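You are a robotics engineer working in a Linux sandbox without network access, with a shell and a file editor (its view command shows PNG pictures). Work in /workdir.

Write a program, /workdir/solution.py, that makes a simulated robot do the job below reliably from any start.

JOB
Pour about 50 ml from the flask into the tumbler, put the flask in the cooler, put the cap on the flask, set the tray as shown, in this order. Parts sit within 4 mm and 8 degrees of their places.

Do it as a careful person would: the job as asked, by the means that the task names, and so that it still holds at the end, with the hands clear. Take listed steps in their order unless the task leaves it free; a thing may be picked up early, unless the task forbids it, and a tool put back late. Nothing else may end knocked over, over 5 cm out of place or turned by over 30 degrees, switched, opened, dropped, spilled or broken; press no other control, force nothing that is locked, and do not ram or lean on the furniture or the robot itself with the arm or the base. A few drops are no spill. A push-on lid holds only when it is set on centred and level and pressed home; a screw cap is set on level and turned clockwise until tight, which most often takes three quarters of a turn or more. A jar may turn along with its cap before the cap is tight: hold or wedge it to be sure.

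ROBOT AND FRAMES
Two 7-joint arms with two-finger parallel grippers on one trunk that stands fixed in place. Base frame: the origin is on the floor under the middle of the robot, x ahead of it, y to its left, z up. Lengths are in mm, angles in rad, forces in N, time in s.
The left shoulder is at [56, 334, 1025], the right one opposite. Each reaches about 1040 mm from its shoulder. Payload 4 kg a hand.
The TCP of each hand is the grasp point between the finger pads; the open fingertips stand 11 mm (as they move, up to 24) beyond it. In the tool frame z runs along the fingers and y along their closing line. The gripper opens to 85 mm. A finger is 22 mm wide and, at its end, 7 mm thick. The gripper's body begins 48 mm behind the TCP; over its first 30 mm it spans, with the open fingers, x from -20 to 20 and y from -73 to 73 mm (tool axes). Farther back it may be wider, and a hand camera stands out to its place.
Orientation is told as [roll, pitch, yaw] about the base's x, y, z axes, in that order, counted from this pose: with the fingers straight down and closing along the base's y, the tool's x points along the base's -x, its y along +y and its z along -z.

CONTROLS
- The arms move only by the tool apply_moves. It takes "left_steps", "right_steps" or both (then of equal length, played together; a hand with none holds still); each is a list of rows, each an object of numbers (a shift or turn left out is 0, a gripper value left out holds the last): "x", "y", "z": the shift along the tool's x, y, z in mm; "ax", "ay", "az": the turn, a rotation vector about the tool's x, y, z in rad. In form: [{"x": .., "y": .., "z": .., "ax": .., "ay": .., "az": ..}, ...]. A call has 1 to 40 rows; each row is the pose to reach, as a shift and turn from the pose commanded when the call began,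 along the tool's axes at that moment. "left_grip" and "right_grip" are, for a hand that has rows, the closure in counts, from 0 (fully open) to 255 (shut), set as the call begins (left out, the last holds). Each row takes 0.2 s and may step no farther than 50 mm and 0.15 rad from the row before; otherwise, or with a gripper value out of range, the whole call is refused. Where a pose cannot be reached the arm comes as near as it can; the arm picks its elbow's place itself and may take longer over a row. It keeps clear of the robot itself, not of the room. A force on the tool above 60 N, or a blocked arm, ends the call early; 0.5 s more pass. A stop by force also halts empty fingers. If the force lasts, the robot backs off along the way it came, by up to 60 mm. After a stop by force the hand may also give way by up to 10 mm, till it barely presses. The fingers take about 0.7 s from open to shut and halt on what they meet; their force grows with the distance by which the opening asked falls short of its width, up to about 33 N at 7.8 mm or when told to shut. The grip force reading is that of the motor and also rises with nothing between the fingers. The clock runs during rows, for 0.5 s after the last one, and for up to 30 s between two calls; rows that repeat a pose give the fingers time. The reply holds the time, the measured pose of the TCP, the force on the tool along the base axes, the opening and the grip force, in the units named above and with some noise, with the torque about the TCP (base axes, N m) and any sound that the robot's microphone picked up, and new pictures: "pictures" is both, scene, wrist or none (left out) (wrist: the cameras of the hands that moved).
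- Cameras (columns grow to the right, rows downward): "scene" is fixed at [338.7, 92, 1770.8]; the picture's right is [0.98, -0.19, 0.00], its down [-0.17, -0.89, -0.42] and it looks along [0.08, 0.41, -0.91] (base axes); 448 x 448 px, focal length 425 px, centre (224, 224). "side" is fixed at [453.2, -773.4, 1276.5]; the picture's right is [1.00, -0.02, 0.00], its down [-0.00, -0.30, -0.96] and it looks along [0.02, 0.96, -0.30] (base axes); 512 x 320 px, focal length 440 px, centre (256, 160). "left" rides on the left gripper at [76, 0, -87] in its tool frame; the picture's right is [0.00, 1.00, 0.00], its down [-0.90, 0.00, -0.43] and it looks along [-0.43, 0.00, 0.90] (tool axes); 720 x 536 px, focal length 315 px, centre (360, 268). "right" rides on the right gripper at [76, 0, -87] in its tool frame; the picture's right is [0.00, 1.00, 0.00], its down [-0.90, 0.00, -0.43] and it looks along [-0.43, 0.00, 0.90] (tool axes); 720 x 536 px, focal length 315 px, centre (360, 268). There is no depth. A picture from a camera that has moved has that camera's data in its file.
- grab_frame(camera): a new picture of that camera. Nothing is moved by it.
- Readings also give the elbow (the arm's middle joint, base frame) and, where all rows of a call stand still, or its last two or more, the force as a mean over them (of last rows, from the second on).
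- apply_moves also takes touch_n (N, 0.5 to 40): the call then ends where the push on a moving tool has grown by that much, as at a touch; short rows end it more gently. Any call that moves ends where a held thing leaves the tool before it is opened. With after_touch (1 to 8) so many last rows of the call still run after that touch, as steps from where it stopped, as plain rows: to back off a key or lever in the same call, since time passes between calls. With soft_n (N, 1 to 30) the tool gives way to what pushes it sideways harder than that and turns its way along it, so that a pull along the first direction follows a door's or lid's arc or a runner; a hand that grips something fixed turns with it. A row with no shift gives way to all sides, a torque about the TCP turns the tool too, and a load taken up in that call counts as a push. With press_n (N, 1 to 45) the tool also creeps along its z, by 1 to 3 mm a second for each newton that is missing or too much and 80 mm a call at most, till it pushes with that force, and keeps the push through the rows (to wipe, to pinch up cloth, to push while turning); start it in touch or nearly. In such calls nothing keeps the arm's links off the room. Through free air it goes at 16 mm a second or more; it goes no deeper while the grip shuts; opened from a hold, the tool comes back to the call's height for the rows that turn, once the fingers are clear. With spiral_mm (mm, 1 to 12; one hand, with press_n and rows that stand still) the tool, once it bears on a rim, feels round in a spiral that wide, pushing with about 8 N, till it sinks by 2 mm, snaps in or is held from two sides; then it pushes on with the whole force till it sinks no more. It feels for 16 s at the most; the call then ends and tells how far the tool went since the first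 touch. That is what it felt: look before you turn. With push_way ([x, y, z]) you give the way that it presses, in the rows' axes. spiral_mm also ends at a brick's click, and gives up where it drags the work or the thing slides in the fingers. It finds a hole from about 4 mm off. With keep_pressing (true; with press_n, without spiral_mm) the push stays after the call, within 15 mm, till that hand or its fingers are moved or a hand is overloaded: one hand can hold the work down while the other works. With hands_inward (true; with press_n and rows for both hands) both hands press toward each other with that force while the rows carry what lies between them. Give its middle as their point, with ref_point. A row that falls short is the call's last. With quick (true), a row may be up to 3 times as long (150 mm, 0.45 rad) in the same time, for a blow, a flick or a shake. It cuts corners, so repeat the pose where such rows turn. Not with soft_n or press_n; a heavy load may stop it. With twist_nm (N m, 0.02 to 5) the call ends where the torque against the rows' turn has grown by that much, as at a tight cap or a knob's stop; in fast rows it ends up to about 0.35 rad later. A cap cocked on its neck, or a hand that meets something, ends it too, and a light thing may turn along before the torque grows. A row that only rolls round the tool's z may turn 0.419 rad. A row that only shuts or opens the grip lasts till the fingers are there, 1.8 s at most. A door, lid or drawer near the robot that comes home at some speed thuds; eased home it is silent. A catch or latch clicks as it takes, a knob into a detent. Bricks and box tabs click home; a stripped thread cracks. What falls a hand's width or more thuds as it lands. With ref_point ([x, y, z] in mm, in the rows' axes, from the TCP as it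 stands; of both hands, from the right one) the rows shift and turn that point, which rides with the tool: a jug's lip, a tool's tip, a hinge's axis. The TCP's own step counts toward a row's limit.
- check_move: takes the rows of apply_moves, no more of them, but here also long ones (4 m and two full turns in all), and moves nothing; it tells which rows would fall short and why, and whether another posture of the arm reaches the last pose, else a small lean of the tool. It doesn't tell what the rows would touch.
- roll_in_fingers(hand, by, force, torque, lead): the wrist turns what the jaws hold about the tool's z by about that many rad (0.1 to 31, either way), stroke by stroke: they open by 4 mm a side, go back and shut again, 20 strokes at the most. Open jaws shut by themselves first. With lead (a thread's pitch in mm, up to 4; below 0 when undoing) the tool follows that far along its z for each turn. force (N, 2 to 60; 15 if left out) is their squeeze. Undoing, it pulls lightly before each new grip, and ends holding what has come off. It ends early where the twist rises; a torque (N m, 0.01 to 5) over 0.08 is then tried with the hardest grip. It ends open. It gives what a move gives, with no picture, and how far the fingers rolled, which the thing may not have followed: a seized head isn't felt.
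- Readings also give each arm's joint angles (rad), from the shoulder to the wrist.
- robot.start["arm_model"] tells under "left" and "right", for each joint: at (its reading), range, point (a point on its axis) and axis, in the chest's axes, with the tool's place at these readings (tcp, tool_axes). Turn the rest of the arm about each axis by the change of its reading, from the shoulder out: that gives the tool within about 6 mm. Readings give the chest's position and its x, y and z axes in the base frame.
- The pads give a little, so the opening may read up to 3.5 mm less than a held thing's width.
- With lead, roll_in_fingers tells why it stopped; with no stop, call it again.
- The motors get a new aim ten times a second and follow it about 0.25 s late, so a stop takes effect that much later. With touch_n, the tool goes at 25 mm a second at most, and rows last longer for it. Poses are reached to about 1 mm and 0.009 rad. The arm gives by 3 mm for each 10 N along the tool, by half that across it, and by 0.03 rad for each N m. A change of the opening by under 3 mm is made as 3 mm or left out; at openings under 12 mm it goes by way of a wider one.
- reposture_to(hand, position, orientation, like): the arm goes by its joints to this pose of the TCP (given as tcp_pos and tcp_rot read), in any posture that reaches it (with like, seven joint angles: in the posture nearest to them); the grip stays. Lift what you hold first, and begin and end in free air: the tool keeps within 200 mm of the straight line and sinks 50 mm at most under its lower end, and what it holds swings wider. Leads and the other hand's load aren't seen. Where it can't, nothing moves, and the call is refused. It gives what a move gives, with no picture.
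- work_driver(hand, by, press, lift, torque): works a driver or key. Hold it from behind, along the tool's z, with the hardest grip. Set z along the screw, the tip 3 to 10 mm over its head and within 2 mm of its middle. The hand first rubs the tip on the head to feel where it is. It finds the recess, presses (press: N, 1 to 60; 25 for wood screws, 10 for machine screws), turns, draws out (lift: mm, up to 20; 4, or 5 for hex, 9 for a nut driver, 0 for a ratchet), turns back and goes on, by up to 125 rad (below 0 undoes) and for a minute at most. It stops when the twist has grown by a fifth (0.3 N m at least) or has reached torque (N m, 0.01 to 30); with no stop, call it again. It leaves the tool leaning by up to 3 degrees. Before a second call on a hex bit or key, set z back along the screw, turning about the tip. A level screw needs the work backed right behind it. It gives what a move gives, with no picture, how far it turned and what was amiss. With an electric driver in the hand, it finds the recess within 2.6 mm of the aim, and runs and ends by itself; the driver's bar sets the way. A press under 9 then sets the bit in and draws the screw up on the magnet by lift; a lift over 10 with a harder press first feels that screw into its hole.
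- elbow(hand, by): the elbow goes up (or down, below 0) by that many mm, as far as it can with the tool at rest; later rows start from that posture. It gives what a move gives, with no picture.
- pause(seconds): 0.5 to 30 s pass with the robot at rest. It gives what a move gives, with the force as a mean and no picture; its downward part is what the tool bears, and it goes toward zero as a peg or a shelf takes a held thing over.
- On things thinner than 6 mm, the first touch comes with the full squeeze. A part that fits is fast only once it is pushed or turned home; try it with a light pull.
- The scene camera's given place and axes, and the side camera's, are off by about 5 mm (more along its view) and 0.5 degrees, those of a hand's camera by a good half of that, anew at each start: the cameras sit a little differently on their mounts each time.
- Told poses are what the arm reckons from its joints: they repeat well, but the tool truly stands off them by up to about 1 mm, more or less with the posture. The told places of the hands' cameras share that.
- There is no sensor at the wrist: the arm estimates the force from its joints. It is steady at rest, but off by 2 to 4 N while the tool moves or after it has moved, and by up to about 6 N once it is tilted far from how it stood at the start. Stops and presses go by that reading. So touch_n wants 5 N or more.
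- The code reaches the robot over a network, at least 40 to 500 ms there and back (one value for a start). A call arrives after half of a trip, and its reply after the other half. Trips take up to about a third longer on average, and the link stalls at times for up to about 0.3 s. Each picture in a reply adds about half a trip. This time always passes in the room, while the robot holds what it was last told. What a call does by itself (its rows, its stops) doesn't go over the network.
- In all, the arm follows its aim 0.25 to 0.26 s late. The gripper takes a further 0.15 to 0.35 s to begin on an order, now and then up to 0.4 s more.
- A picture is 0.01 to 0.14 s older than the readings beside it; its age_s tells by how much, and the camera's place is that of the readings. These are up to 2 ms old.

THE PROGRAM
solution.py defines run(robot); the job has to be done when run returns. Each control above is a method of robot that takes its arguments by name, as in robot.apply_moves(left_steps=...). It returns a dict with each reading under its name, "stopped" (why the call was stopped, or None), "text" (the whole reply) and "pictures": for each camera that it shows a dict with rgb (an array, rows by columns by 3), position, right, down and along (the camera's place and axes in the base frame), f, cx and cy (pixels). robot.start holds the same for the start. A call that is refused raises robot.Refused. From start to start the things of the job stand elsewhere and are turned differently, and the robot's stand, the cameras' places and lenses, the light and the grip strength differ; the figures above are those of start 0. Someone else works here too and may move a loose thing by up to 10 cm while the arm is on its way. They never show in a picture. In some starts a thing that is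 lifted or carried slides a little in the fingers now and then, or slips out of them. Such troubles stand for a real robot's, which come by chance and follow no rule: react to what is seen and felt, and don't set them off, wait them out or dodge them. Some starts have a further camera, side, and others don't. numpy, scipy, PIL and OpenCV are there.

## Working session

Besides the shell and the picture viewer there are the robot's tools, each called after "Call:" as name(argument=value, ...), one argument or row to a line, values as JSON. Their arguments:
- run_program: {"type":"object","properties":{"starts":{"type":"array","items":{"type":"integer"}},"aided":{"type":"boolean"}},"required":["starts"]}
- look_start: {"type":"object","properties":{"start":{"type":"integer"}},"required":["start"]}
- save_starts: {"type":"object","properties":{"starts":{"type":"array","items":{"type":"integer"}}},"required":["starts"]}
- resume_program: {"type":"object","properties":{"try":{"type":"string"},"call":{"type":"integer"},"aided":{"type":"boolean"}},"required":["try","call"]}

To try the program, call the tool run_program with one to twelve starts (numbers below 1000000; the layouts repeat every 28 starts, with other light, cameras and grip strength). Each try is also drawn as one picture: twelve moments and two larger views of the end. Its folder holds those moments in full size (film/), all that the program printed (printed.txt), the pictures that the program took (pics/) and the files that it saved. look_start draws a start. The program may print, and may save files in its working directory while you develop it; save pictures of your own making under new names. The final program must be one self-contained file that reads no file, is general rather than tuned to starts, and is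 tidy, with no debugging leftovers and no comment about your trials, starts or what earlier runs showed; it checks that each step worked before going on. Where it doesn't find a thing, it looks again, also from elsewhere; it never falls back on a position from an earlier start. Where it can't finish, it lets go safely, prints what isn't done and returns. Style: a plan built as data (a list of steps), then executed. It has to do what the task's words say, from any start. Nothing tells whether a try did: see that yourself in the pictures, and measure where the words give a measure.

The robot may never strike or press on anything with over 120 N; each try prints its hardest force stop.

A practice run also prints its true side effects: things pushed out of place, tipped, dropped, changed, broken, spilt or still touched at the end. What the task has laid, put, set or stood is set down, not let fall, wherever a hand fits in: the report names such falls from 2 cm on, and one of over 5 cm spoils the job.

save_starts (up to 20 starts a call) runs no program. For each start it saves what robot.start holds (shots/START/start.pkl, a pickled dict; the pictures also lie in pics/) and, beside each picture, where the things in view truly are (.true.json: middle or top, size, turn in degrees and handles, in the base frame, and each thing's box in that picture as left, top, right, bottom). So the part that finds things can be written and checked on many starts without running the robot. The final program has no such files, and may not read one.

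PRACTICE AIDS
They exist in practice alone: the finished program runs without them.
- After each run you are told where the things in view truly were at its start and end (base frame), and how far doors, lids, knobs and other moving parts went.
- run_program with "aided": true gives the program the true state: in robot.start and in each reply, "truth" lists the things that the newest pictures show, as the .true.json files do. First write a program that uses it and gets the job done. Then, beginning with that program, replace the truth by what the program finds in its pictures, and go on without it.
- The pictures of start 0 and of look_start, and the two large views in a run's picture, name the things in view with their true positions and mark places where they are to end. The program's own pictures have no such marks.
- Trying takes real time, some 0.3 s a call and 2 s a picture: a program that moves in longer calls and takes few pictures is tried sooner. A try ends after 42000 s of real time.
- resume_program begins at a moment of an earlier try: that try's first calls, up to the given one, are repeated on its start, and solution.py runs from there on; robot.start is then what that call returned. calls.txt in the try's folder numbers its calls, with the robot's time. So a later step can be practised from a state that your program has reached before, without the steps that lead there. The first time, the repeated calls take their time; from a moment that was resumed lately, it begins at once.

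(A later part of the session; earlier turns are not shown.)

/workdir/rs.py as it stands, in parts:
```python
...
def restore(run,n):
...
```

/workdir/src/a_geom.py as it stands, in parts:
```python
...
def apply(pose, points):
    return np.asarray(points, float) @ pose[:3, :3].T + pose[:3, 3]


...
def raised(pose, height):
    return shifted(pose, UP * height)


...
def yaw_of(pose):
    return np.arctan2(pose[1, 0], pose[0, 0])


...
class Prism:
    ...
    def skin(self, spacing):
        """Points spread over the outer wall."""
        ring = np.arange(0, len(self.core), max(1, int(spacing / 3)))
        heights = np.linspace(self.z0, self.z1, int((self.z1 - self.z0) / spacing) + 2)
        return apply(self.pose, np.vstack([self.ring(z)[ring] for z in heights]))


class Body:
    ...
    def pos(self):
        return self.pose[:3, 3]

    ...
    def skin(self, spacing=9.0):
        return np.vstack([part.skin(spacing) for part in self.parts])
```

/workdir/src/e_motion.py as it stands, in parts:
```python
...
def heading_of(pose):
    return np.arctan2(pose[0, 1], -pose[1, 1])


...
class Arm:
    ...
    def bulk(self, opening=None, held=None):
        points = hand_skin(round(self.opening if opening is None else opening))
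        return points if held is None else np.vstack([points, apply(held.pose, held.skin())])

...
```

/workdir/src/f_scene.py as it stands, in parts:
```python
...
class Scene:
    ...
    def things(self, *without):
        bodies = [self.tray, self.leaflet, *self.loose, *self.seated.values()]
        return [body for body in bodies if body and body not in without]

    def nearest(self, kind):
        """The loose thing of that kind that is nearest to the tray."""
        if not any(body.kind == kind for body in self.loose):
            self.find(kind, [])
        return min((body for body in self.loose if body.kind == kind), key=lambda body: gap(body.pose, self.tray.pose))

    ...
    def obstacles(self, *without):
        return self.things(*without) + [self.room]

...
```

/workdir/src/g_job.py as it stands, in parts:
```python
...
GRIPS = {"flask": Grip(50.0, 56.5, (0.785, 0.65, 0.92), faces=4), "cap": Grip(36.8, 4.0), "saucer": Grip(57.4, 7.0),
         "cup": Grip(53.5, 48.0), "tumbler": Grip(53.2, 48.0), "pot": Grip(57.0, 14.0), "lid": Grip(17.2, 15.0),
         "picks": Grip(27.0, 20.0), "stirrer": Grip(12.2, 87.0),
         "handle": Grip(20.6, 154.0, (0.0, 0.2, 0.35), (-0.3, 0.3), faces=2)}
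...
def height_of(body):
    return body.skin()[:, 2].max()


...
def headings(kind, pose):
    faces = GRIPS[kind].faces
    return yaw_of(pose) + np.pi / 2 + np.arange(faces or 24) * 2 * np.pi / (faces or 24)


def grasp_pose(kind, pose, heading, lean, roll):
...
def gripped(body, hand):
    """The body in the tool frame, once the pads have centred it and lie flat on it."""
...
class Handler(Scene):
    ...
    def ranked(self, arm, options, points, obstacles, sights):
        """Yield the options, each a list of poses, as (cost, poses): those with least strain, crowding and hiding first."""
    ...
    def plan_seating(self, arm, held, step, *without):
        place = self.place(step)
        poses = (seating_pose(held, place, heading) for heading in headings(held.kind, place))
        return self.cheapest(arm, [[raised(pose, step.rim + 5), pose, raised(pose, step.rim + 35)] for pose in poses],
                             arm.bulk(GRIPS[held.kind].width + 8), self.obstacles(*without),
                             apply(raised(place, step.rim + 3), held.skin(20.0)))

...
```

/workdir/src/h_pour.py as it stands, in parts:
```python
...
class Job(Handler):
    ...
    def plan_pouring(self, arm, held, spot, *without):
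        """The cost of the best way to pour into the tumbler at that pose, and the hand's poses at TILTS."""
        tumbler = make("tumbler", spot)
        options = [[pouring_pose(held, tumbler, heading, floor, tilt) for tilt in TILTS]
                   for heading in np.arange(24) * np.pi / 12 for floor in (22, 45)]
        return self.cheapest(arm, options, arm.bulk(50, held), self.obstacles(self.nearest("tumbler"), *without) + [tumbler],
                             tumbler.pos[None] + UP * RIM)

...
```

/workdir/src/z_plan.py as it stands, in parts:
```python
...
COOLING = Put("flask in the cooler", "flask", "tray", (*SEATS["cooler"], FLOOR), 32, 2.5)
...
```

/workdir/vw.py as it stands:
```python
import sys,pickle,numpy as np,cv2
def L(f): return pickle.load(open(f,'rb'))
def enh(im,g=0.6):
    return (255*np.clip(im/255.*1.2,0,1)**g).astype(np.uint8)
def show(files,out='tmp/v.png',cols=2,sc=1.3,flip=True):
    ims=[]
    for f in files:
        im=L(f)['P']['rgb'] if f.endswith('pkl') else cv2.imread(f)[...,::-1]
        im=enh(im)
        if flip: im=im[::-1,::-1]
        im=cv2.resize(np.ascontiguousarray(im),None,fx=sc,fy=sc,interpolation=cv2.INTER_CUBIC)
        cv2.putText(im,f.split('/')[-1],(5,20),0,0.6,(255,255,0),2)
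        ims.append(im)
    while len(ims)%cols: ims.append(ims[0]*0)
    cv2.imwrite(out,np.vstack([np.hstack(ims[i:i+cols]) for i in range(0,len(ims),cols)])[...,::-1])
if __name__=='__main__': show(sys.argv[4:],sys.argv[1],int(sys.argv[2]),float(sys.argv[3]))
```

```bash
cd /workdir && cat src/g_job.py
```

```text
# ---------------------------------------------------------------- handling the things

class Put(NamedTuple):
    """A thing goes to `at` on the tray, on an earlier step's thing or on the table, past a rim that high, with that much play.

    One that stands `proud` of its place when set in is then pressed home.
    """
    name: str
    kind: str
    on: str
    at: tuple
    rim: float
    play: float
    proud: float = 0.0


class Grip(NamedTuple):
    """How a kind of thing is held: its width, and how high above its foot the fingertips are."""
    width: float
    tip: float
    leans: tuple = (0.0, 0.2, 0.35, 0.5, 0.7, 0.9, 1.1)
    rolls: tuple = (0.0,)
    faces: int = 0


GRIPS = {"flask": Grip(50.0, 56.5, (0.785, 0.65, 0.92), faces=4), "cap": Grip(36.8, 4.0), "saucer": Grip(57.4, 7.0),
         "cup": Grip(53.5, 48.0), "tumbler": Grip(53.2, 48.0), "pot": Grip(57.0, 14.0), "lid": Grip(17.2, 15.0),
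         "picks": Grip(27.0, 20.0), "stirrer": Grip(12.2, 87.0),
         "handle": Grip(20.6, 154.0, (0.0, 0.2, 0.35), (-0.3, 0.3), faces=2)}
# Where a thing is tried while it lands on its seat's rim, in units of the seat's play.
PROBES = [side * radius * np.array([np.cos(a), np.sin(a), 0])
          for radius, count in ((0, 1), (1.1, 3), (0, 1), (2.2, 4), (3.4, 1), (0, 1))
          for a in np.arange(count) * np.pi / count for side in (1, -1)]
# How far a held thing may have slid down unseen.
SLIDE = 15.0


def height_of(body):
    return body.skin()[:, 2].max()


def fits(kind, opening):
    """Whether shut fingers stand as far apart as they do on such a thing."""
    return abs(opening - GRIPS[kind].width + 1.5) < 4


def headings(kind, pose):
    faces = GRIPS[kind].faces
    return yaw_of(pose) + np.pi / 2 + np.arange(faces or 24) * 2 * np.pi / (faces or 24)


def grasp_pose(kind, pose, heading, lean, roll):
    grip = GRIPS[kind]
    if kind == "handle":
        hand = hand_pose(apply(pose, (0, 0, 165)), heading, 0.0, roll) @ frame(rot=(0, lean, 0))
        return hand @ frame((0, 0, 165 - grip.tip - fingertip(grip.width)))
    height = grip.tip + fingertip(grip.width) * np.cos(lean) + 11 * np.sin(lean)
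    return hand_pose(apply(pose, (0, 0, height)), heading, lean)


def gripped(body, hand):
    """The body in the tool frame, once the pads have centred it and lie flat on it."""
    pose = body.pose
    if body.kind == "flask":
        pose = upright(*body.pos, heading_of(hand))
    elif body.kind == "handle":
        pose = turned(pose, UP * wrap(2 * (heading_of(hand) - np.pi / 2 - yaw_of(pose))) / 2, body.pos)
    pose = inverse(hand) @ pose
    pose[1, 3] -= apply(pose, (0, 0, GRIPS[body.kind].tip + 11))[1]
    return body.at(pose)


def seating_pose(held, place, heading):
    """The hand's pose, about that way round, that stands the held thing upright on the place."""
    yaw = heading - heading_of(inverse(held.pose))
    faces = GRIPS[held.kind].faces
    if faces:
        yaw = yaw_of(place) + np.round((yaw - yaw_of(place)) * faces / (2 * np.pi)) * 2 * np.pi / faces
    return upright(*place[:3, 3], yaw) @ inverse(held.pose)


def hidden_share(points, pose, bodies):
    """How much of the points the bodies hide from the hand's camera."""
    return np.any([body.hides(points, apply(pose, CAMERA), 2.0) for body in bodies], axis=0).mean()


class Handler(Scene):
    """Picking up, setting down and pressing home."""

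    def ranked(self, arm, options, points, obstacles, sights):
        """Yield the options, each a list of poses, as (cost, poses): those with least strain, crowding and hiding first."""
        waiting = sorted(((max(map(arm.strain, poses)) + 0.1 * abs(arm.twist(poses[0])), poses) for poses in options),
                         key=lambda option: option[0])
        costed = []
        for effort, poses in [option for option in waiting if option[0] < np.inf] + [(99.0, None)]:
            costed.sort(key=lambda option: option[0])
            while costed and costed[0][0] <= effort:
                yield costed.pop(0)
            if poses:
                shaft = [raised(poses[0], height) for height in range(50, 180, 25)]
                cost = effort + crowding(poses + shaft, points, obstacles)
                if cost < np.inf:
                    costed.append((cost + 2 * sum(hidden_share(sights, pose, obstacles) for pose in poses[:2]), poses))

    def cheapest(self, *arguments):
        return next(self.ranked(*arguments), (np.inf, None))

    def plan_seating(self, arm, held, step, *without):
        place = self.place(step)
        poses = (seating_pose(held, place, heading) for heading in headings(held.kind, place))
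        return self.cheapest(arm, [[raised(pose, step.rim + 5), pose, raised(pose, step.rim + 35)] for pose in poses],
                             arm.bulk(GRIPS[held.kind].width + 8), self.obstacles(*without),
                             apply(raised(place, step.rim + 3), held.skin(20.0)))

    def plan_grasp(self, body, later_cost):
        """The arm, its grasp and the pose above it that suit both the taking and what follows best, if any."""
        grip, best = GRIPS[body.kind], (np.inf, None, None)
        rise = height_of(body) - grip.tip + 14
        for lean, roll, arm in itertools.product(grip.leans, grip.rolls, self.workers):
            cost = 1.2 * abs(lean - grip.leans[0])
            if cost < best[0]:
                poses = (grasp_pose(body.kind, body.pose, heading, lean, roll) for heading in headings(body.kind, body.pose))
                taking, poses = self.cheapest(arm, [[pose, raised(pose, rise), raised(pose, rise / 2)] for pose in poses],
                                              arm.bulk(grip.width + 12), self.obstacles(body),
                                              apply(body.pose, body.skin(20.0)))
                cost += taking
            if cost < best[0]:
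                best = min(best, (cost + later_cost(arm, gripped(body, poses[0])), arm, poses), key=lambda option: option[0])
        return best[1] and (best[1], *best[2][:2])

    def check_hold(self, arm):
        if not fits(arm.held.kind, arm.opening):
            raise Trouble(f"the {arm.held.kind} is not in the fingers")

    def watch(self, arm, over_tray=False):
        """A picture, and by it where the held thing sits in the fingers now: as it was taken, or slid and turned."""
        self.check_hold(arm)
        view = arm.view()
        hand = view.hand.pose
        body = arm.held.at(hand @ arm.held.pose)
        if over_tray:
            self.refit_tray(view, body)
        pinch = apply(body.pose, (0, 0, min(GRIPS[body.kind].tip + 15, (GRIPS[body.kind].tip + height_of(body)) / 2)))
        across = unit(np.cross(hand[:3, 1], body.pose[:3, 2]))
        axes = np.c_[across, np.cross(body.pose[:3, 2], across), body.pose[:3, 2]]
        if body.kind == "flask":
            body = track_flask(body, view, axes, pinch)
        else:
            steady, backing = fit(body.at(hand @ arm.taken), [view], (0.6, 0.4, 0.3, 0.006, 0.012, 0.006), (), axes, pinch, 2.0)
            slid, rival = fit(body, [view], (1.5, 0.5, 4, 0.012, 0.05, 0.012), (), axes, pinch, 9.0)
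            body = slid if rival > max(0.35, backing + 0.12) else steady if backing > 0.3 else body
        arm.held.pose = inverse(hand) @ body.pose
        return view

    def take(self, kind, later_cost):
        """Pick up the loose thing of that kind that is nearest to the tray; gives the arm."""
        for attempt in range(5):
            body, least = self.nearest(kind), 0.38 - 0.05 * attempt
            plan = self.plan_grasp(body, functools.partial(later_cost, body))
            if not plan:
                raise Trouble(f"no hand can get at the {kind}")
            (arm, grasp, above), planned = plan, body.pose
            self.go(arm, above, GRIPS[kind].width + 12, [grasp])
            if not self.confirm(body, [arm.view()], 8.0, least):
                self.find_again(body)
            elif gap(planned, body.pose) < 4:
                grasp = body.pose @ inverse(planned) @ grasp
                arm.move(raised(grasp, above[2, 3] - grasp[2, 3]))
                if arm.move(grasp, 5.0, touch_n=8) and self.close_on(arm, body, least):
                    return arm
                arm.rise(above[2, 3] - arm.aim[2, 3])
        raise Trouble(f"the {kind} could not be grasped")

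    def close_on(self, arm, body, least):
        """Grip the thing if it is still between the fingers, and lift it clear."""
        expected, width = body.pose, GRIPS[body.kind].width
        if body.kind != "flask" and not (self.confirm(body, [arm.view()], least=least) and gap(expected, body.pose) < 3):
            return False
        held = gripped(body, arm.pose)
        arm.grip(0.0)
        if not fits(body.kind, arm.opening):
            arm.grip(width + 12)
            return False
        self.loose.remove(body)
        arm.held, arm.taken, arm.source = held, held.pose, body.pose
        low = clearance([raised(body.pose, 18)], body.skin(), self.things()) > 8
        arm.rise(18 if low else 45, 8.0)
        self.watch(arm)
        return True

    def place(self, step):
        base = {"tray": self.tray, "table": self.table, **self.seated}[step.on]
        return upright(*base.pos, yaw_of(base.pose)) @ upright(*step.at)

    def standing_off(self, arm, step):
        """How far the held thing's foot is above its place."""
        return apply(arm.pose, arm.held.pos)[2] - self.place(step)[2, 3]

    def seat(self, arm, step):
        """Lower the held thing into its seat; where it lands on the rim, look again and try a little aside."""
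        poses = self.plan_seating(arm, arm.held, step)[1]
        if poses is None:
            raise Trouble(f"the {step.kind} cannot be brought to its place")
        heading = heading_of(poses[0])

        def over(height, probe=(0, 0, 0)):
            aside = apply(upright(0, 0, 0, heading), probe) * step.play
            return raised(seating_pose(arm.held, shifted(self.place(step), aside), heading), height)

        self.go(arm, over(step.rim + SLIDE + 6), then=[over(0)])
        self.watch(arm, step.on != "table")
        arm.move(over(self.standing_off(arm, step)), 5.0)
        if not arm.move(over(step.rim + 4), 3.0, touch_n=6):
            arm.rise(5, 5.0)
        highest = step.rim
        for probe in PROBES:
            self.watch(arm, step.on != "table")
            arm.move(over(self.standing_off(arm, step), probe), 5.0)
            arm.heard = ""
            arm.move(over(-8.0, probe), 1.5, touch_n=6)
            height = self.standing_off(arm, step)
            if height > step.proud + 2 and not -4 < height - highest < 2:
                arm.move(over(-8.0, probe), 1.5, touch_n=11)
            self.watch(arm)
            height = self.standing_off(arm, step)
            highest = max(highest, height)
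            if height < max(highest - step.rim + min(step.proud + 3, (step.proud + step.rim) / 2),
                            step.rim - 10 if step.rim > 25 else 0):
                return
            arm.rise(max(highest - height, min(step.rim, SLIDE)) + 3, 5.0)
        raise Trouble(f"the {step.kind} does not go into its seat")

    def release(self, arm):
        """Let go and rise clear; gives the thing as it was left."""
        body, grip = arm.held.at(arm.pose @ arm.held.pose), GRIPS[arm.held.kind]
        arm.held = None
        arm.grip(grip.width + 8)
        arm.rise(height_of(body) - grip.tip + 14)
        return body.at(upright(*body.pos, yaw_of(body.pose)))

    def fetch(self, step):
        """The arm that holds the step's thing, after picking it up if need be."""
        return self.holder() or self.take(step.kind, lambda body, arm, held: self.plan_seating(arm, held, step, body)[0])

    def put(self, step):
        if step.name not in self.seated:
            arm = self.fetch(step)
            self.seat(arm, step)
            body = self.release(arm)
            self.seated[step.name] = body.at(upright(*self.place(step)[:3, 3] + UP * step.proud, yaw_of(body.pose)))
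        body = self.seated[step.name]
        arm = min(self.workers, key=lambda arm: gap(arm.pose, body.pose))
        if step.proud:
            self.press(arm, step)
        view = arm.view()
        self.refit_tray(view)
        middle = UP * height_of(body) / 2
        if not self.confirm(body, [view], least=0.3) or \
                np.linalg.norm(apply(body.pose, middle) - apply(self.place(step), middle)) > 3.5:
            self.loose.append(self.seated.pop(step.name))
            raise Trouble(f"the {step.kind} does not sit in its place")

    def set_aside(self, kind, pose):
        """Stand a thing of that kind at a pose off the tray."""
        at = inverse(self.table.pose) @ pose
        step = Put("", kind, "table", (*at[:3, 3], yaw_of(at)), 27 if kind in ("stirrer", "handle") else 6, 0.8)
        arm = self.fetch(step)
        self.seat(arm, step)
        self.loose.append(self.release(arm))

    def free_spots(self, body):
        """Poses on the table where the body would stand clear of the other things."""
        spots = [self.table.pose @ upright(x, y, 0) for x in range(-400, 401, 40) for y in range(-170, 131, 30)]
        return [spot for spot in spots if clearance([raised(spot, 3)], body.skin(), self.things(body), 30, False) >= 30]

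    def press(self, arm, step):
        """Press the thing down with the tips of the shut fingers, harder each time, till it has been heard to snap."""
        body = self.seated[step.name]
        top = apply(body.pose, (0, 0, height_of(body)))
        for lean in (0.0, 0.15, 0.3, 0.45, 0.6):
            tip = frame((10 if lean else 0, 0, -fingertip(0)))
            options = [[hand_pose(top + UP * height, heading, lean) @ tip for height in (0, 12)]
                       for heading in heading_of(arm.pose) + np.arange(24) * np.pi / 12]
            cost, poses = self.cheapest(arm, options, arm.bulk(0), self.obstacles(body), top[None])
            if cost < 0.7 + lean:
                break
        if poses is None:
            raise Trouble(f"the {step.kind} cannot be pressed")
        arm.grip(0.0)
        self.go(arm, poses[1], then=poses[:1])
        arm.move(raised(poses[0], -6), 2.0, touch_n=6)
        for force in (15, 25, 35, 45):
            arm.play([arm.aim] * 8, press_n=force, push_way=(-UP @ arm.aim[:3, :3]).tolist())
            if "snap" in arm.heard:
                break
        print('pressed', force, repr(arm.heard), round(arm.pose[2, 3] - poses[0][2, 3] + step.proud, 1))
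        arm.rise(force + 15, 10.0)
        arm.grip(60.0)
        body.pose[2, 3] = self.place(step)[2, 3]

    def recover(self, afresh):
        """After a trouble: find a thing that has left the fingers; to start afresh, stand a held one back."""
        arm = self.holder()
        if arm and not fits(arm.held.kind, arm.opening):
            lost, arm.held = arm.held, None
            arm.rise(60)
            self.find(lost.kind, [], np.array([*arm.pose[:2, 3], TABLE]))
        elif arm and afresh:
            self.set_aside(arm.held.kind, arm.source)

    def withdraw(self):
        """Let go of what is held, back where it was or else on what lies below, and take the hands away."""
        with contextlib.suppress(Trouble):
            self.recover(True)
        for arm in self.arms:
            with contextlib.suppress(Trouble):
                if arm.held:
                    arm.move(raised(arm.aim, TABLE - 2 - apply(arm.aim, arm.held.pos)[2]), 5.0, touch_n=8)
                    self.loose.append(self.release(arm))
                if gap(arm.pose, arm.home) > 20:
                    self.rest(arm)
```

```bash
cd /workdir && cat src/h_pour.py src/z_plan.py t_dbg.py t_run.py rs.py fake.py
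```

```text
# ---------------------------------------------------------------- pouring

LIP = np.array([12.5, 0.0, 138.0])
RIM = 68.0
FLASK_INSIDE = [Prism(3, 90, 7.5, half=(16, 16)), Prism(90, 116, 25, 12.5), Prism(116, 138, 12.5)]
TUMBLER_INSIDE = Prism(8, RIM, 21.35, 25.07)
LOOKING = 0.25
AWKWARD = 1.6
TILTS = (LOOKING, 0.55, 0.9, 1.1, 1.3, 1.5, 1.68)


@functools.cache
def flask_cells():
    """Points that fill the flask, one for each 8 cubic millimetres."""
    grid = np.mgrid[-23.5:24:1, -23:24:2, 4:138:4].reshape(3, -1).T
    return grid[np.min([part.distance(grid) for part in FLASK_INSIDE], axis=0) <= 0]


def brimming_tilt(ml):
    """The tilt at which that much juice reaches the flask's lip."""
    tilts = np.linspace(1.8, 0.9, 46)
    kept = [((LIP - flask_cells()) @ (-np.sin(tilt), 0, np.cos(tilt)) > 0).sum() * 0.008 for tilt in tilts]
    return np.interp(ml, kept, tilts)


def head_for(ml):
    """How many ml must stand above the lip for that many to run over it, as over a weir, in one dip."""
    return 7.8 + (ml + np.sqrt(ml ** 2 + 110 * ml)) / 2


def juice_in(tumbler, view):
    """The ml in the tumbler, from the height at which the edge of the juice shows through its mouth."""
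    levels = np.arange(TUMBLER_INSIDE.z0, 56, 0.5)
    contrast = []
    for level in levels:
        edge, inner, outer = (apply(tumbler.pose, TUMBLER_INSIDE.ring(level, inset)) for inset in (0, 0.6, -0.6))
        mouth = edge + (view.eye - edge) * (RIM - level) / (view.eye[2] - edge[:, 2:])
        seen = np.linalg.norm((mouth - tumbler.pos)[:, :2], axis=1) < 23
        change = (view.sample(view.tones, view.project(outer)[None]) - view.sample(view.tones, view.project(inner)[None]))[0]
        contrast.append(np.tanh(change[seen, 0] - change[seen, 1]).sum() / (seen.sum() + 4))
    level = levels[np.argmax(contrast)]
    print('tumbler level', level, 'contrast %.2f' % max(contrast))
    area = np.pi * TUMBLER_INSIDE.radius((level + levels[0]) / 2) ** 2
    return area * (level - levels[0]) / 1000 if max(contrast) > 0.15 else 0.0


def pouring_pose(held, tumbler, heading, floor, tilt):
    """The hand's pose that tilts the flask toward the tumbler.

    Near upright the flask is high and well back, where the camera looks into the tumbler. Then its lip
    comes over the tumbler, as low as it can while its foot stays `floor` above the table.
    """
    floor = np.interp(tilt, (LOOKING, 1.1), (85, floor))
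    height = max(RIM + 9, floor + LIP[2] * np.cos(tilt) + (25 - LIP[0]) * np.sin(tilt))
    back = np.interp(tilt, (LOOKING, 0.9), (95, 5))
    lip = upright(*tumbler.pos, heading) @ frame((-back, 0, height), (0, tilt, 0))
    return lip @ frame(-LIP) @ inverse(held.pose)


class Job(Handler):
    """The handling, and the pouring."""

    def plan_pouring(self, arm, held, spot, *without):
        """The cost of the best way to pour into the tumbler at that pose, and the hand's poses at TILTS."""
        tumbler = make("tumbler", spot)
        options = [[pouring_pose(held, tumbler, heading, floor, tilt) for tilt in TILTS]
                   for heading in np.arange(24) * np.pi / 12 for floor in (22, 45)]
        return self.cheapest(arm, options, arm.bulk(50, held), self.obstacles(self.nearest("tumbler"), *without) + [tumbler],
                             tumbler.pos[None] + UP * RIM)

    def take_flask(self, step):
        """Pick up the flask; before that, stand the tumbler elsewhere if there is no good way to pour where it is."""
        def later_cost(flask, arm, held, most=np.inf):
            pouring = self.plan_pouring(arm, held, self.nearest("tumbler").pose, flask)[0]
            return self.plan_seating(arm, held, step.then, flask)[0] + pouring if pouring < most else np.inf

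        flask, tumbler = self.nearest("flask"), self.nearest("tumbler")
        if not self.plan_grasp(flask, functools.partial(later_cost, flask, most=AWKWARD)):
            arm = self.arm_for(flask.pos)
            held = gripped(flask, grasp_pose("flask", flask.pose, 0.0, GRIPS["flask"].leans[0], 0.0))
            spot = min([tumbler.pose, *self.free_spots(tumbler)],
                       key=lambda spot: self.plan_pouring(arm, held, spot, flask)[0] + gap(spot, tumbler.pose) / 1000)
            if spot is not tumbler.pose:
                self.set_aside("tumbler", spot)
        self.juice = self.gauge_flask()
        return self.take("flask", later_cost)

    def gauge_flask(self):
        """Measure from two sides how high the juice stands in the flask; gives its ml."""
        for _ in range(3):
            flask = self.nearest("flask")
            arm = self.arm_for(flask.pos)
            own = np.arctan2(*(flask.pos - arm.shoulder)[1::-1])
            views = [self.look(flask.pos + UP * 60, 250, own + turn, [arm], 1.0) for turn in (0.9, -0.9)]
            juice, backing = fit(make("juice", raised(flask.pose, self.level)), views, (5, 5, 8, 0, 0, 0.08),
                                 self.things(flask), reach=10.0)
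            print('level', self.level, juice.pos - flask.pos, backing)
            if backing > 0.33:
                self.level = juice.pos[2] - TABLE
                self.loose[self.loose.index(flask)] = filled_flask(raised(juice.pose, -self.level), self.level)
                return 2.16 * (self.level - FLASK_INSIDE[0].z0)
            self.find_again(flask)
        raise Trouble("the juice in the flask is not to be seen")

    def aim_flask(self, arm):
        """Bring the flask to where the tumbler is seen; gives the hand's pose for each tilt, and the ml in the tumbler."""
        for _ in range(4):
            tumbler = self.nearest("tumbler")
            planned, poses = tumbler.pose, self.plan_pouring(arm, arm.held, tumbler.pose)[1]
            if poses is None:
                raise Trouble("there is no room to pour")
            self.go(arm, poses[0], then=poses[1:])
            view = self.watch(arm)
            if not self.confirm(tumbler, [view], 8.0):
                self.find_again(tumbler)
            elif gap(planned, tumbler.pose) < 5:
                floor = round(apply(poses[3] @ arm.held.pose, (25, 0, 0))[2] - TABLE)
                heading = heading_of(poses[0] @ arm.held.pose @ frame(rot=(np.pi, 0, 0)))
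                return functools.partial(pouring_pose, arm.held, tumbler, heading, floor), juice_in(tumbler, view)
        raise Trouble("the tumbler is not to be seen")

    def dip(self, arm, pose_at, brimming, steepest):
        """Tilt the flask past the brim, hold it for two seconds, and raise it briskly."""
        ready = min(1.3, brimming - 0.1)
        reply = arm.follow([[pose_at(tilt) for tilt in np.linspace(LOOKING, ready, 14)[1:]]], 15.0, 0.06)
        if not reply["stopped"] and stride(arm.pose, pose_at(ready), 4, 0.03) < 1:
            tilts = [*np.linspace(ready, steepest, 11)[1:], *[steepest] * 10, *np.linspace(steepest, 1.0, 10)[1:]]
            arm.play([pose_at(tilt) for tilt in tilts])
            ready = 1.0
        self.check_hold(arm)
        arm.follow([[pose_at(tilt) for tilt in np.linspace(ready, LOOKING, 10)[1:]]], 15.0, 0.06)

    def pour(self, step):
        """Pour in dips, each a little short of what is still wanted, and measure the tumbler after each."""
        arm = self.holder() or self.take_flask(step)
        pose_at, poured = self.aim_flask(arm)
        for _ in range(5):
            print('poured %.1f of %.1f' % (poured, self.juice))
            if poured > step.ml - 5:
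                if poured > step.ml + 12:
                    print(f"{step.name}: {poured:.0f} ml have gone in")
                return
            kept = self.juice - head_for(step.ml - poured)
            self.dip(arm, pose_at, brimming_tilt(self.juice), brimming_tilt(kept))
            before, (pose_at, poured) = poured, self.aim_flask(arm)
            gone = max(0.0, poured - before)
            self.juice = min(self.juice + 10, kept + head_for(gone)) - gone
        raise Trouble(f"only {poured:.0f} ml have gone in")


# ---------------------------------------------------------------- the plan

class Pour(NamedTuple):
    """That many ml go from the flask into the tumbler; the flask stays in the hand for the step `then`."""
    name: str
    ml: float
    then: Put


COOLING = Put("flask in the cooler", "flask", "tray", (*SEATS["cooler"], FLOOR), 32, 2.5)
PLAN = [
    Pour("juice into the tumbler", 50.0, COOLING),
    COOLING,
    Put("cap on the flask", "cap", "flask in the cooler", (0, 0, 124.6), 14, 0.7, 3.5),
    Put("far saucer", "saucer", "tray", (*SEATS["far saucer"], FLOOR), 5, 1.1),
    Put("near saucer", "saucer", "tray", (*SEATS["near saucer"], FLOOR), 5, 1.1),
    Put("cup on the far saucer", "cup", "far saucer", (0, 0, 12), 4, 2.0),
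    Put("tumbler on the near saucer", "tumbler", "near saucer", (0, 0, 12), 4, 2.0),
    Put("plum pot", "pot", "tray", (*SEATS["pot"], FLOOR), 5, 1.2),
    Put("lid on the pot", "lid", "plum pot", (0, 0, 31.0), 5.5, 0.7, 3.0),
    Put("toothpick pot", "picks", "tray", (*SEATS["picks"], FLOOR), 12, 0.8),
    Put("far stirrer", "stirrer", "tray", (*SEATS["far tube"], FLOOR), 28, 0.7),
    Put("near stirrer", "stirrer", "tray", (*SEATS["near tube"], FLOOR), 28, 0.7),
    Put("handle", "handle", "tray", (0, 0, FLOOR), 18, 0.7, 3.5),
]
ACTIONS = {Pour: Job.pour, Put: Job.put}
ATTEMPTS = 5


def carry_out(job, step):
    """Do a step, starting it over from the state that a trouble has left."""
    for attempt in range(ATTEMPTS):
        try:
            if attempt:
                job.recover(afresh=attempt % 2 == 0)
            return ACTIONS[type(step)](job, step)
        except Trouble as trouble:
            if attempt == ATTEMPTS - 1:
                raise
            print(f"{step.name}: {trouble}; trying again")


def run(robot):
    job, left = Job(robot), list(PLAN)
    try:
        job.survey()
        while left:
            carry_out(job, left[0])
            del left[0]
    except Trouble as trouble:
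        print(f"Stopped: {trouble}. Not done: {', '.join(step.name for step in left)}.")
    job.withdraw()

import pickle,sys,traceback,time
np.set_printoptions(precision=1,suppress=True,linewidth=200)
LOG=[]; VIEWS=[]; JOB=[None]
_call=Arm.call
def call(self,control,**a):
    r=_call(self,control,**a)
    extra={k:v for k,v in r.items() if not k.startswith(('left','right','chest')) and k not in('text','pictures','truth','time_s') and v}
    tail=[l for l in r['text'].split('\n') if not l.startswith(('left','right','chest','time_s','truth'))]
    if control=='check_move': tail=[r['text']]
    LOG.append(dict(aim=self.aim.copy(),steps=a.get(self.name+'_steps'),n=len(LOG),arm=self.name,control=control,opt={k:v for k,v in a.items() if 'steps' not in k},rows=len(a.get(self.name+'_steps',())),t=r.get('time_s'),pose=self.pose,open=self.opening,force=self.state[self.name+'_wrist_force'],q=self.joints,extra=extra,tail=tail,truth=r.get('truth'),by=[f.name for f in traceback.extract_stack()[-6:-1]]))
    return r
Arm.call=call
_view=Arm.view
def view(self):
    v=_view(self); j=JOB[0]
    VIEWS.append(dict(n=len(LOG)-1,png=cv2.imencode('.png',v.rgb)[1],told=v.told.copy(),f=v.f,centre=v.centre,side=self.name,hand=v.hand.pose,open=self.opening,mount=self.camera.mount,grey=self.camera.grey,level=j.level,table=j.table and j.table.pose,
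      things=[(b.kind,b.pose.copy()) for b in j.things()],held=self.held and (self.held.kind,self.held.pose.copy()),by=[f.name for f in traceback.extract_stack()[-4:-1]]))
    v.n=len(VIEWS)-1
    return v
Arm.view=view
_fit=fit; FITS=[]
def fit(body,views,sigma,*a,**k):
    b,s=_fit(body,views,sigma,*a,**k)
    FITS.append(dict(kind=body.kind,views=[getattr(v,'n',-1) for v in views],before=body.pose.copy(),after=b.pose.copy(),s=s,sigma=sigma,by=traceback.extract_stack()[-2].name))
    return b,s
def save(): pickle.dump(dict(log=LOG,views=VIEWS,fits=FITS),open('dbg.pkl','wb'))
_run=run
_init=Job.__init__
def __init__(self,robot): _init(self,robot); JOB[0]=self
Job.__init__=__init__
_co=carry_out
def carry_out(job,step):
    n=len(LOG); _co(job,step); OUT.append('%s %d'%(step.name[:9],len(LOG)-n)+(' %.1f'%np.linalg.norm((job.seated[step.name].pos-job.place(step)[:3,3])[:2]) if step.name in job.seated else ''))
OUT=[]
def run(robot):
    try: _run(robot)
    finally: save(); print(' | '.join(OUT))
from fake import *
from lg import Dbg
def restore(run,n):
    D=Dbg(run); r,j=setup(int(run.split('start')[1])%28); v=[v for v in D.views if v['n']<=n][-1]
    B=[D.body(k,p,v) for k,p in v['things']]; j.tray,j.leaflet=B[:2]; j.loose=[b for b in B[2:] if max(np.abs(unapply(j.tray.pose,b.pos)[:2])/(145,90))>1]
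    j.seated={s.name:b for s,b in zip(PLAN[1:],[b for b in B[2:] if b not in j.loose])}
    if v.get('table') is not None: j.table=make('table',v['table']); j.room=make('neighbours',v['table'])
    for a in j.arms:
        E=[e for e in D.log[:n+1] if e['arm']==a.name]
        if E: r.P[a.name]=E[-1]['pose']; r.w[a.name]=E[-1]['open']
        a.state.update(r.rep()); a.aim=a.pose
        if v['held'] and v['side']==a.name: a.held=D.body(*v['held'],v); a.taken=a.held.pose
    return r,j
"""planner-only dry run on all layouts"""
import sys,time,pickle
import dev
from dev import *
import truth
class R:
    class Refused(Exception): pass
    def __init__(s,n):
        s.start=pickle.load(open(f'shots/{n}/start.pkl','rb')); s.P={h:tool_pose(s.start,h) for h in('left','right')}; s.w={h:85. for h in s.P}; s.rows=0; s.job=None; s.low=99
    def rep(s):
        o={'stopped':None,'text':'','heard':'snap'}
        for h,P in s.P.items():
            o[h+'_tcp_pos']=P[:3,3].copy(); o[h+'_tcp_rot']=Rotation.from_matrix(P[:3,:3]@np.diag([-1.,1,-1])).as_euler('xyz'); o[h+'_grip_width']=s.w[h]; o[h+'_joint angles']=[0,1,0,1,0,1,0]; o[h+'_elbow']=[0,0,2000]
        return o
    def apply_moves(s,**k):
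        for h in s.P:
            if h+'_steps' in k:
                r=k[h+'_steps']; s.rows+=len(r); assert len(r)<=40; last=np.eye(4)
                for x in r:
                    T=frame([x[c] for c in 'xyz'],[x['a'+c] for c in 'xyz'])
                    if stride(last,T,50,.15)>1: raise s.Refused('step')
                    last=T
                s.P[h]=s.P[h]@T
                if h+'_grip' in k: s.w[h]=85.7-.337*k[h+'_grip'] if k[h+'_grip']<250 else s.want
        return s.rep()
    def check_move(s,**k): return s.rep()
    def reposture_to(s,hand,position,orientation,like):
        s.P[hand]=tool_pose({hand+'_tcp_pos':position,hand+'_tcp_rot':orientation},hand); return s.rep()
def setup(n):
    r=R(n); j=Job(r); T=truth.things(n); B=truebodies(T); seen=[]
    for b in B:
        if not any(o.kind==b.kind and gap(o.pose,b.pose)<8 for o in seen): seen.append(b)
    j.tray=[b for b in seen if b.kind=='tray'][0]; j.loose=[b for b in seen if b.kind not in('tray','block')]
    h=[b for b in j.loose if b.kind=='handle'][0]; st=[b for b in j.loose if b.kind=='stirrer'][0]
    if unapply(h.pose,st.pos)[0]<0: h.pose=h.pose@upright(0,0,0,np.pi)
    j.loose.append(make('block',h.pose@upright(18,0,-5)))
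    tb,lf,cap=L('tmp/rooms.pkl')[n]
    if n in(22,23): tb=tb@upright(0,-15 if n==22 else -35,0)
    if n in(20,22): lf=tb@upright(8,70,0)
    j.table=make('table',tb); j.room=make('neighbours',tb); j.leaflet=make('leaflet',lf)
    if not any(b.kind=='cap' for b in j.loose): j.loose.append(make('cap',cap))
    for k in set(LOOSE):
      while sum(b.kind==k for b in j.loose)<LOOSE.count(k):
        if k!='cap': print('missing',k)
        c=[make(k,j.tray.pose@upright(x,y,0)) for x in range(190,400,20) for y in range(-130,120,20)]
        j.loose.append(max(c,key=lambda b:min(85,min(gap(b.pose,o.pose) for o in j.loose))))
    reach={a:np.linalg.norm((a.shoulder-j.tray.pos)[:2]) for a in j.arms}; j.workers=[a for a in j.arms if reach[a]<=max(800,min(reach.values()))]
    j.level=65
    for a in j.arms: r.P[a.name]=a.home; a.state.update(r.rep()); a.aim=a.pose
    return r,j
Arm.view=lambda s: type('V',(),dict(hand=Body('h',[],s.pose)))
def rest(s,a): s.robot.P[a.name]=a.home; a.state.update(s.robot.rep()); a.aim=a.pose
Job.rest=rest
Job.confirm=lambda *a,**k: True
Job.refit_tray=lambda *a,**k: True
Job.watch=lambda s,arm,*a: arm.view()
_co=Job.close_on
def close_on(s,arm,body,least): s.robot.want=GRIPS[body.kind].width-1; s.note=f"{arm.name[0]}{np.degrees(np.arccos(min(1,-arm.pose[2,2]))):.0f}"; r=_co(s,arm,body,least); s.robot.want=0; return r
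Job.close_on=close_on
_ch=Job.cheapest
def cheapest(s,*a):
    r=_ch(s,*a); s.cost=r[0]; return r
Job.cheapest=cheapest
_pg=Job.plan_grasp
def gauge(s):
    fl=s.nearest('flask'); arm=min(s.workers,key=lambda a:np.linalg.norm(a.shoulder-fl.pos)); own=np.arctan2(*(fl.pos-arm.shoulder)[1::-1])
    for t in(.9,-.9): s.look(fl.pos+UP*60,250,own+t,[arm],1.)
    return 135.
Job.gauge_flask=gauge
dev.print=lambda *a,**k: LINES.append(a[0]) if 'trying' in str(a[0]) else None
for n in map(int,sys.argv[1:]) if __name__=='__main__' else ():
    r,j=setup(n); t=time.time(); o=[]; LINES=[]; q=iter([0,50]*9); dev.juice_in=lambda *a: next(q)
    for s in PLAN:
        try: carry_out(j,s); o.append(f'{j.note}:{j.cost:.1f}')
        except Trouble as e: o.append(f'FAIL'); break
    print(n,f'{time.time()-t:.0f}s {r.rows}rows',' '.join(o),sorted({l[:12]+l[l.index(':'):-13] for l in LINES}) or '',flush=True)
```

```bash
cd /workdir && cat dev.py | head -30; cat runs/013_start52/printed.txt; cat > t52.py <<'E'
from rs import *
r,j=restore('013_start52',33)
fl=j.nearest('flask'); tu=j.nearest('tumbler')
print(fl.pos,yaw_of(fl.pose),tu.pos,[a.name for a in j.workers])
for b in j.things(): print(b.kind,b.pos.round())
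g=GRIPS['flask']; rise=height_of(fl)-g.tip+14
for lean in g.leans:
  for arm in j.workers:
    poses=[grasp_pose('flask',fl.pose,h,lean,0) for h in headings('flask',fl.pose)]
    for c,p in j.ranked(arm,[[p,raised(p,rise),raised(p,rise/2)] for p in poses],arm.bulk(62),j.obstacles(fl),apply(fl.pose,fl.skin(20.))):
        held=gripped(fl,p[0])
        print(lean,arm.name,round(c,2),round(heading_of(p[0]),2),'pour',j.plan_pouring(arm,held,tu.pose,fl)[0],'seat',j.plan_seating(arm,held,COOLING,fl)[0])
E
python3 t52.py
```

```text
import glob,pickle,os
exec(''.join(open(f).read() for f in sorted(glob.glob('/workdir/src/*.py'))),globals())
from vw import L,enh
def loadview(f,mounts):
    d=L(f); st=d['st']; P=d['P']
    h=min(('left','right'),key=lambda h:np.linalg.norm(np.array(st[h+'_tcp_pos'])-P['position']))
    v=View(P,mounts[h],Body('hand',hand_parts(st[h+'_grip_width']),tool_pose(st,h))); v.name=f; v.side=h; v.truth=d.get('truth')
    return v
def overlay(v,bodies,others=(),sc=2,crop=None,match=None,flip=False):
    im=cv2.resize(enh(v.rgb),None,fx=sc,fy=sc,interpolation=cv2.INTER_CUBIC); allp=[]
    for b in bodies:
        if b.kind=='hand': px=v.project(b.lines(v.eye)[:,:3]); w=np.ones(len(px))
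        else:
            t=Trace(v,b,[o for o in others if o is not b],3); px=t.pixels
            if not len(t): continue
            o,w=t.match(1.5); w=w*(np.abs(o)<1)
        allp.append(px)
        for p,k in zip(px,w):
            if np.abs(p).max()<5000: cv2.circle(im,tuple(np.round(((p+.5)*sc-.5)*16).astype(int).tolist()),14,(0,255,0) if k>.5 else (255,0,255),-1,cv2.LINE_AA,4)
    if crop:
        p=np.vstack(allp or [np.array([[360,280.]])]); c=((p.min(0)+p.max(0))/2*sc).astype(int); im=cv2.getRectSubPix(im,(crop,crop) if np.isscalar(crop) else crop,tuple(map(float,c)))
    return im[::-1,::-1].copy() if flip else im
def grid(ims,cols,out='tmp/v.png'):
    h=max(i.shape[0] for i in ims); w=max(i.shape[1] for i in ims)
    ims=[np.pad(i,((0,h-i.shape[0]+2),(0,w-i.shape[1]+2),(0,0))) for i in ims]
    while len(ims)%cols: ims.append(ims[0]*0)
    cv2.imwrite(out,np.vstack([np.hstack(ims[i:i+cols]) for i in range(0,len(ims),cols)])[...,::-1])
np.set_printoptions(precision=2,suppress=True,linewidth=160)
import copy
class Sub(Body):
level 63.66070379302471 [-6.5  0.9 51.9] 0.5690843743424898
juice into the tumbler: no hand can get at the flask; trying again
juice into the tumbler: there is no clear way for the hand; trying again
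juice into the tumbler: there is no clear way for the hand; trying again
juice into the tumbler: there is no clear way for the hand; trying again
Stopped: there is no clear way for the hand. Not done: juice into the tumbler, flask in the cooler, cap on the flask, far saucer, near saucer, cup on the far saucer, tumbler on the near saucer, plum pot, lid on the pot, toothpick pot, far stirrer, near stirrer, handle.

[ 151.  -616.1  740. ] -2.243311997943662 [ 398.2 -805.9  739.8] ['right']
tray [ 478. -462.  740.]
leaflet [ 548. -588.  740.]
block [ 718. -201.  740.]
handle [ 727. -186.  745.]
stirrer [ 686. -207.  745.]
stirrer [ 726. -233.  745.]
cup [ 793. -434.  740.]
pot [ 323. -629.  740.]
cap [ 247. -582.  740.]
lid [ 278. -739.  740.]
saucer [ 655. -336.  740.]
saucer [ 591. -224.  740.]
tumbler [ 398. -806.  740.]
flask [ 151. -616.  740.]
picks [ 128. -712.  740.]
0.785 right 1.42 0.9 pour inf seat 0.6829064293296032
0.785 right 1.64 2.47 pour inf seat 0.6830469164183259
0.65 right 1.38 0.9 pour inf seat 0.6165668511731521
0.65 right 1.62 2.47 pour inf seat 0.6167133882228558
0.92 right 1.66 2.47 pour inf seat 0.7390435471201112
0.92 right 2.22 0.9 pour inf seat 0.7389098681149877
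```

```bash
cd /workdir && cat runs/013_start35/printed.txt; python3 lg.py 013_start35 30 60 | cut -c1-220
```

```text
level 71.09243958704246 [-0.8  0.7 73.3] 0.5568690976911008
tumbler level 14.5 contrast 0.01
poured 0.0 of 151.9
tumbler level 46.0 contrast 0.56
poured 60.6 of 101.4
pressed 25 'snap' -0.1
pressed 15 'snap' -1.4
pressed 35 'snap' 0.2
juice int 27 | flask in  12 1.5 | cap on th 33 0.6 | far sauce 24 0.3 | near sauc 21 0.6 | cup on th 21 0.7 | tumbler o 24 0.4 | plum pot 21 0.7 | lid on th 28 1.9 | toothpick 21 0.3 | far stirr 24 1.9 | near stir 21 1.1 | handle 30 0.1
30 r <genexpr>/can_follow check_move  [607.8  -9.4 956.4] w85.1 F[-3.2, 2.0, -0.4] 
31 r go/travel  {'right_grip': 2} [ 561.8 -373.1  997.1] w85.1 F[-3.1, 2.6, 0.2] 
32 r survey/look view[8]
33 r <genexpr>/can_follow check_move  [ 561.8 -373.1  997.1] w85.1 F[-3.1, 2.6, 0.2] 
34 r go/travel  {'right_grip': 2} [ 693.2 -274.   975.7] w85.1 F[-4.3, -0.1, -0.5] 
35 r survey/look view[9]
36 r <genexpr>/can_follow check_move  [ 693.2 -274.   975.7] w85.1 F[-4.3, -0.1, -0.5] 
37 r go/travel  {'right_grip': 2} [ 606.7 -427.   869.5] w85.1 F[-4.3, 2.1, -3.6] 
38 r gauge_flask/look view[10]
39 r <genexpr>/can_follow check_move  [ 606.7 -427.   869.5] w85.1 F[-4.3, 2.1, -3.6] 
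40 r rest/travel   [ 458.4 -550.7 1134.9] w85.1 F[-5.2, 2.7, -1.1] 
41 r rest/unwind reposture_to {'hand': 'right', 'position': [458.4121528506677, -549.9414923718914, 1134.7], 'orientation': [2.220446049250313e-16, 2.220446049250313e-16, 2.641592653589793], 'like': [-0.5000000000000001,
42 r <genexpr>/can_follow check_move  [ 458.7 -550.2 1134.9] w85.1 F[-2.8, 1.2, -1.5] 
43 r go/travel  {'right_grip': 2} [ 611.1 -268.3  871.8] w85.1 F[-4.4, 3.1, -0.6] 
44 r gauge_flask/look view[11]
45 r travel/lift_elbow elbow {'hand': 'right', 'by': 117.17530918025182} [ 611.1 -268.7  872. ] w85.1 F[-3.8, 3.5, 0.9] 
46 r <genexpr>/can_follow check_move  [ 611.1 -268.7  872. ] w85.1 F[-3.8, 3.5, 0.9] 
47 r go/travel  {'right_grip': 70} [ 722.5 -351.8  912.4] w62.5 F[-4.8, 3.4, -0.8] 
48 r take_flask/take view[12] flask 0.51 [ 0.7 -0.5 -0. ] 1.0d
49 r take/move   [ 722.9 -350.9  913.6] w62.5 F[-4.8, 2.7, -0.4] 
50 r take/move  {'touch_n': 8} [ 723.5 -351.   817.9] w62.2 F[-3.9, 3.3, -0.6] 
51 r close_on/grip  {'right_grip': 254} [ 723.4 -351.   818.5] w48.1 F[-4.0, 3.5, -0.4] 
52 r rise/move   [ 723.3 -351.1  836. ] w48.1 F[-2.9, 3.3, -1.4] 
53 r close_on/watch view[13]
54 r <genexpr>/can_follow check_move  [ 723.3 -351.1  836. ] w48.1 F[-2.9, 3.3, -1.4] 
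55 r go/travel   [ 483.7 -475.2  906.8] w48.1 F[-4.3, 2.6, -4.1] 
56 r aim_flask/watch view[14] tumbler 0.75 [-0.9 -0.2 -0. ] 0.0d
57 r pour/dip   [ 537.3 -461.2  834.2] w48.1 F[-2.5, 0.5, 0.2] 
58 r pour/dip   [ 540.  -459.5  852.8] w48.1 F[-2.0, 0.4, -1.4] 
59 r pour/dip   [ 483.  -475.1  907.4] w48.1 F[-5.5, 2.7, -2.4] 
```

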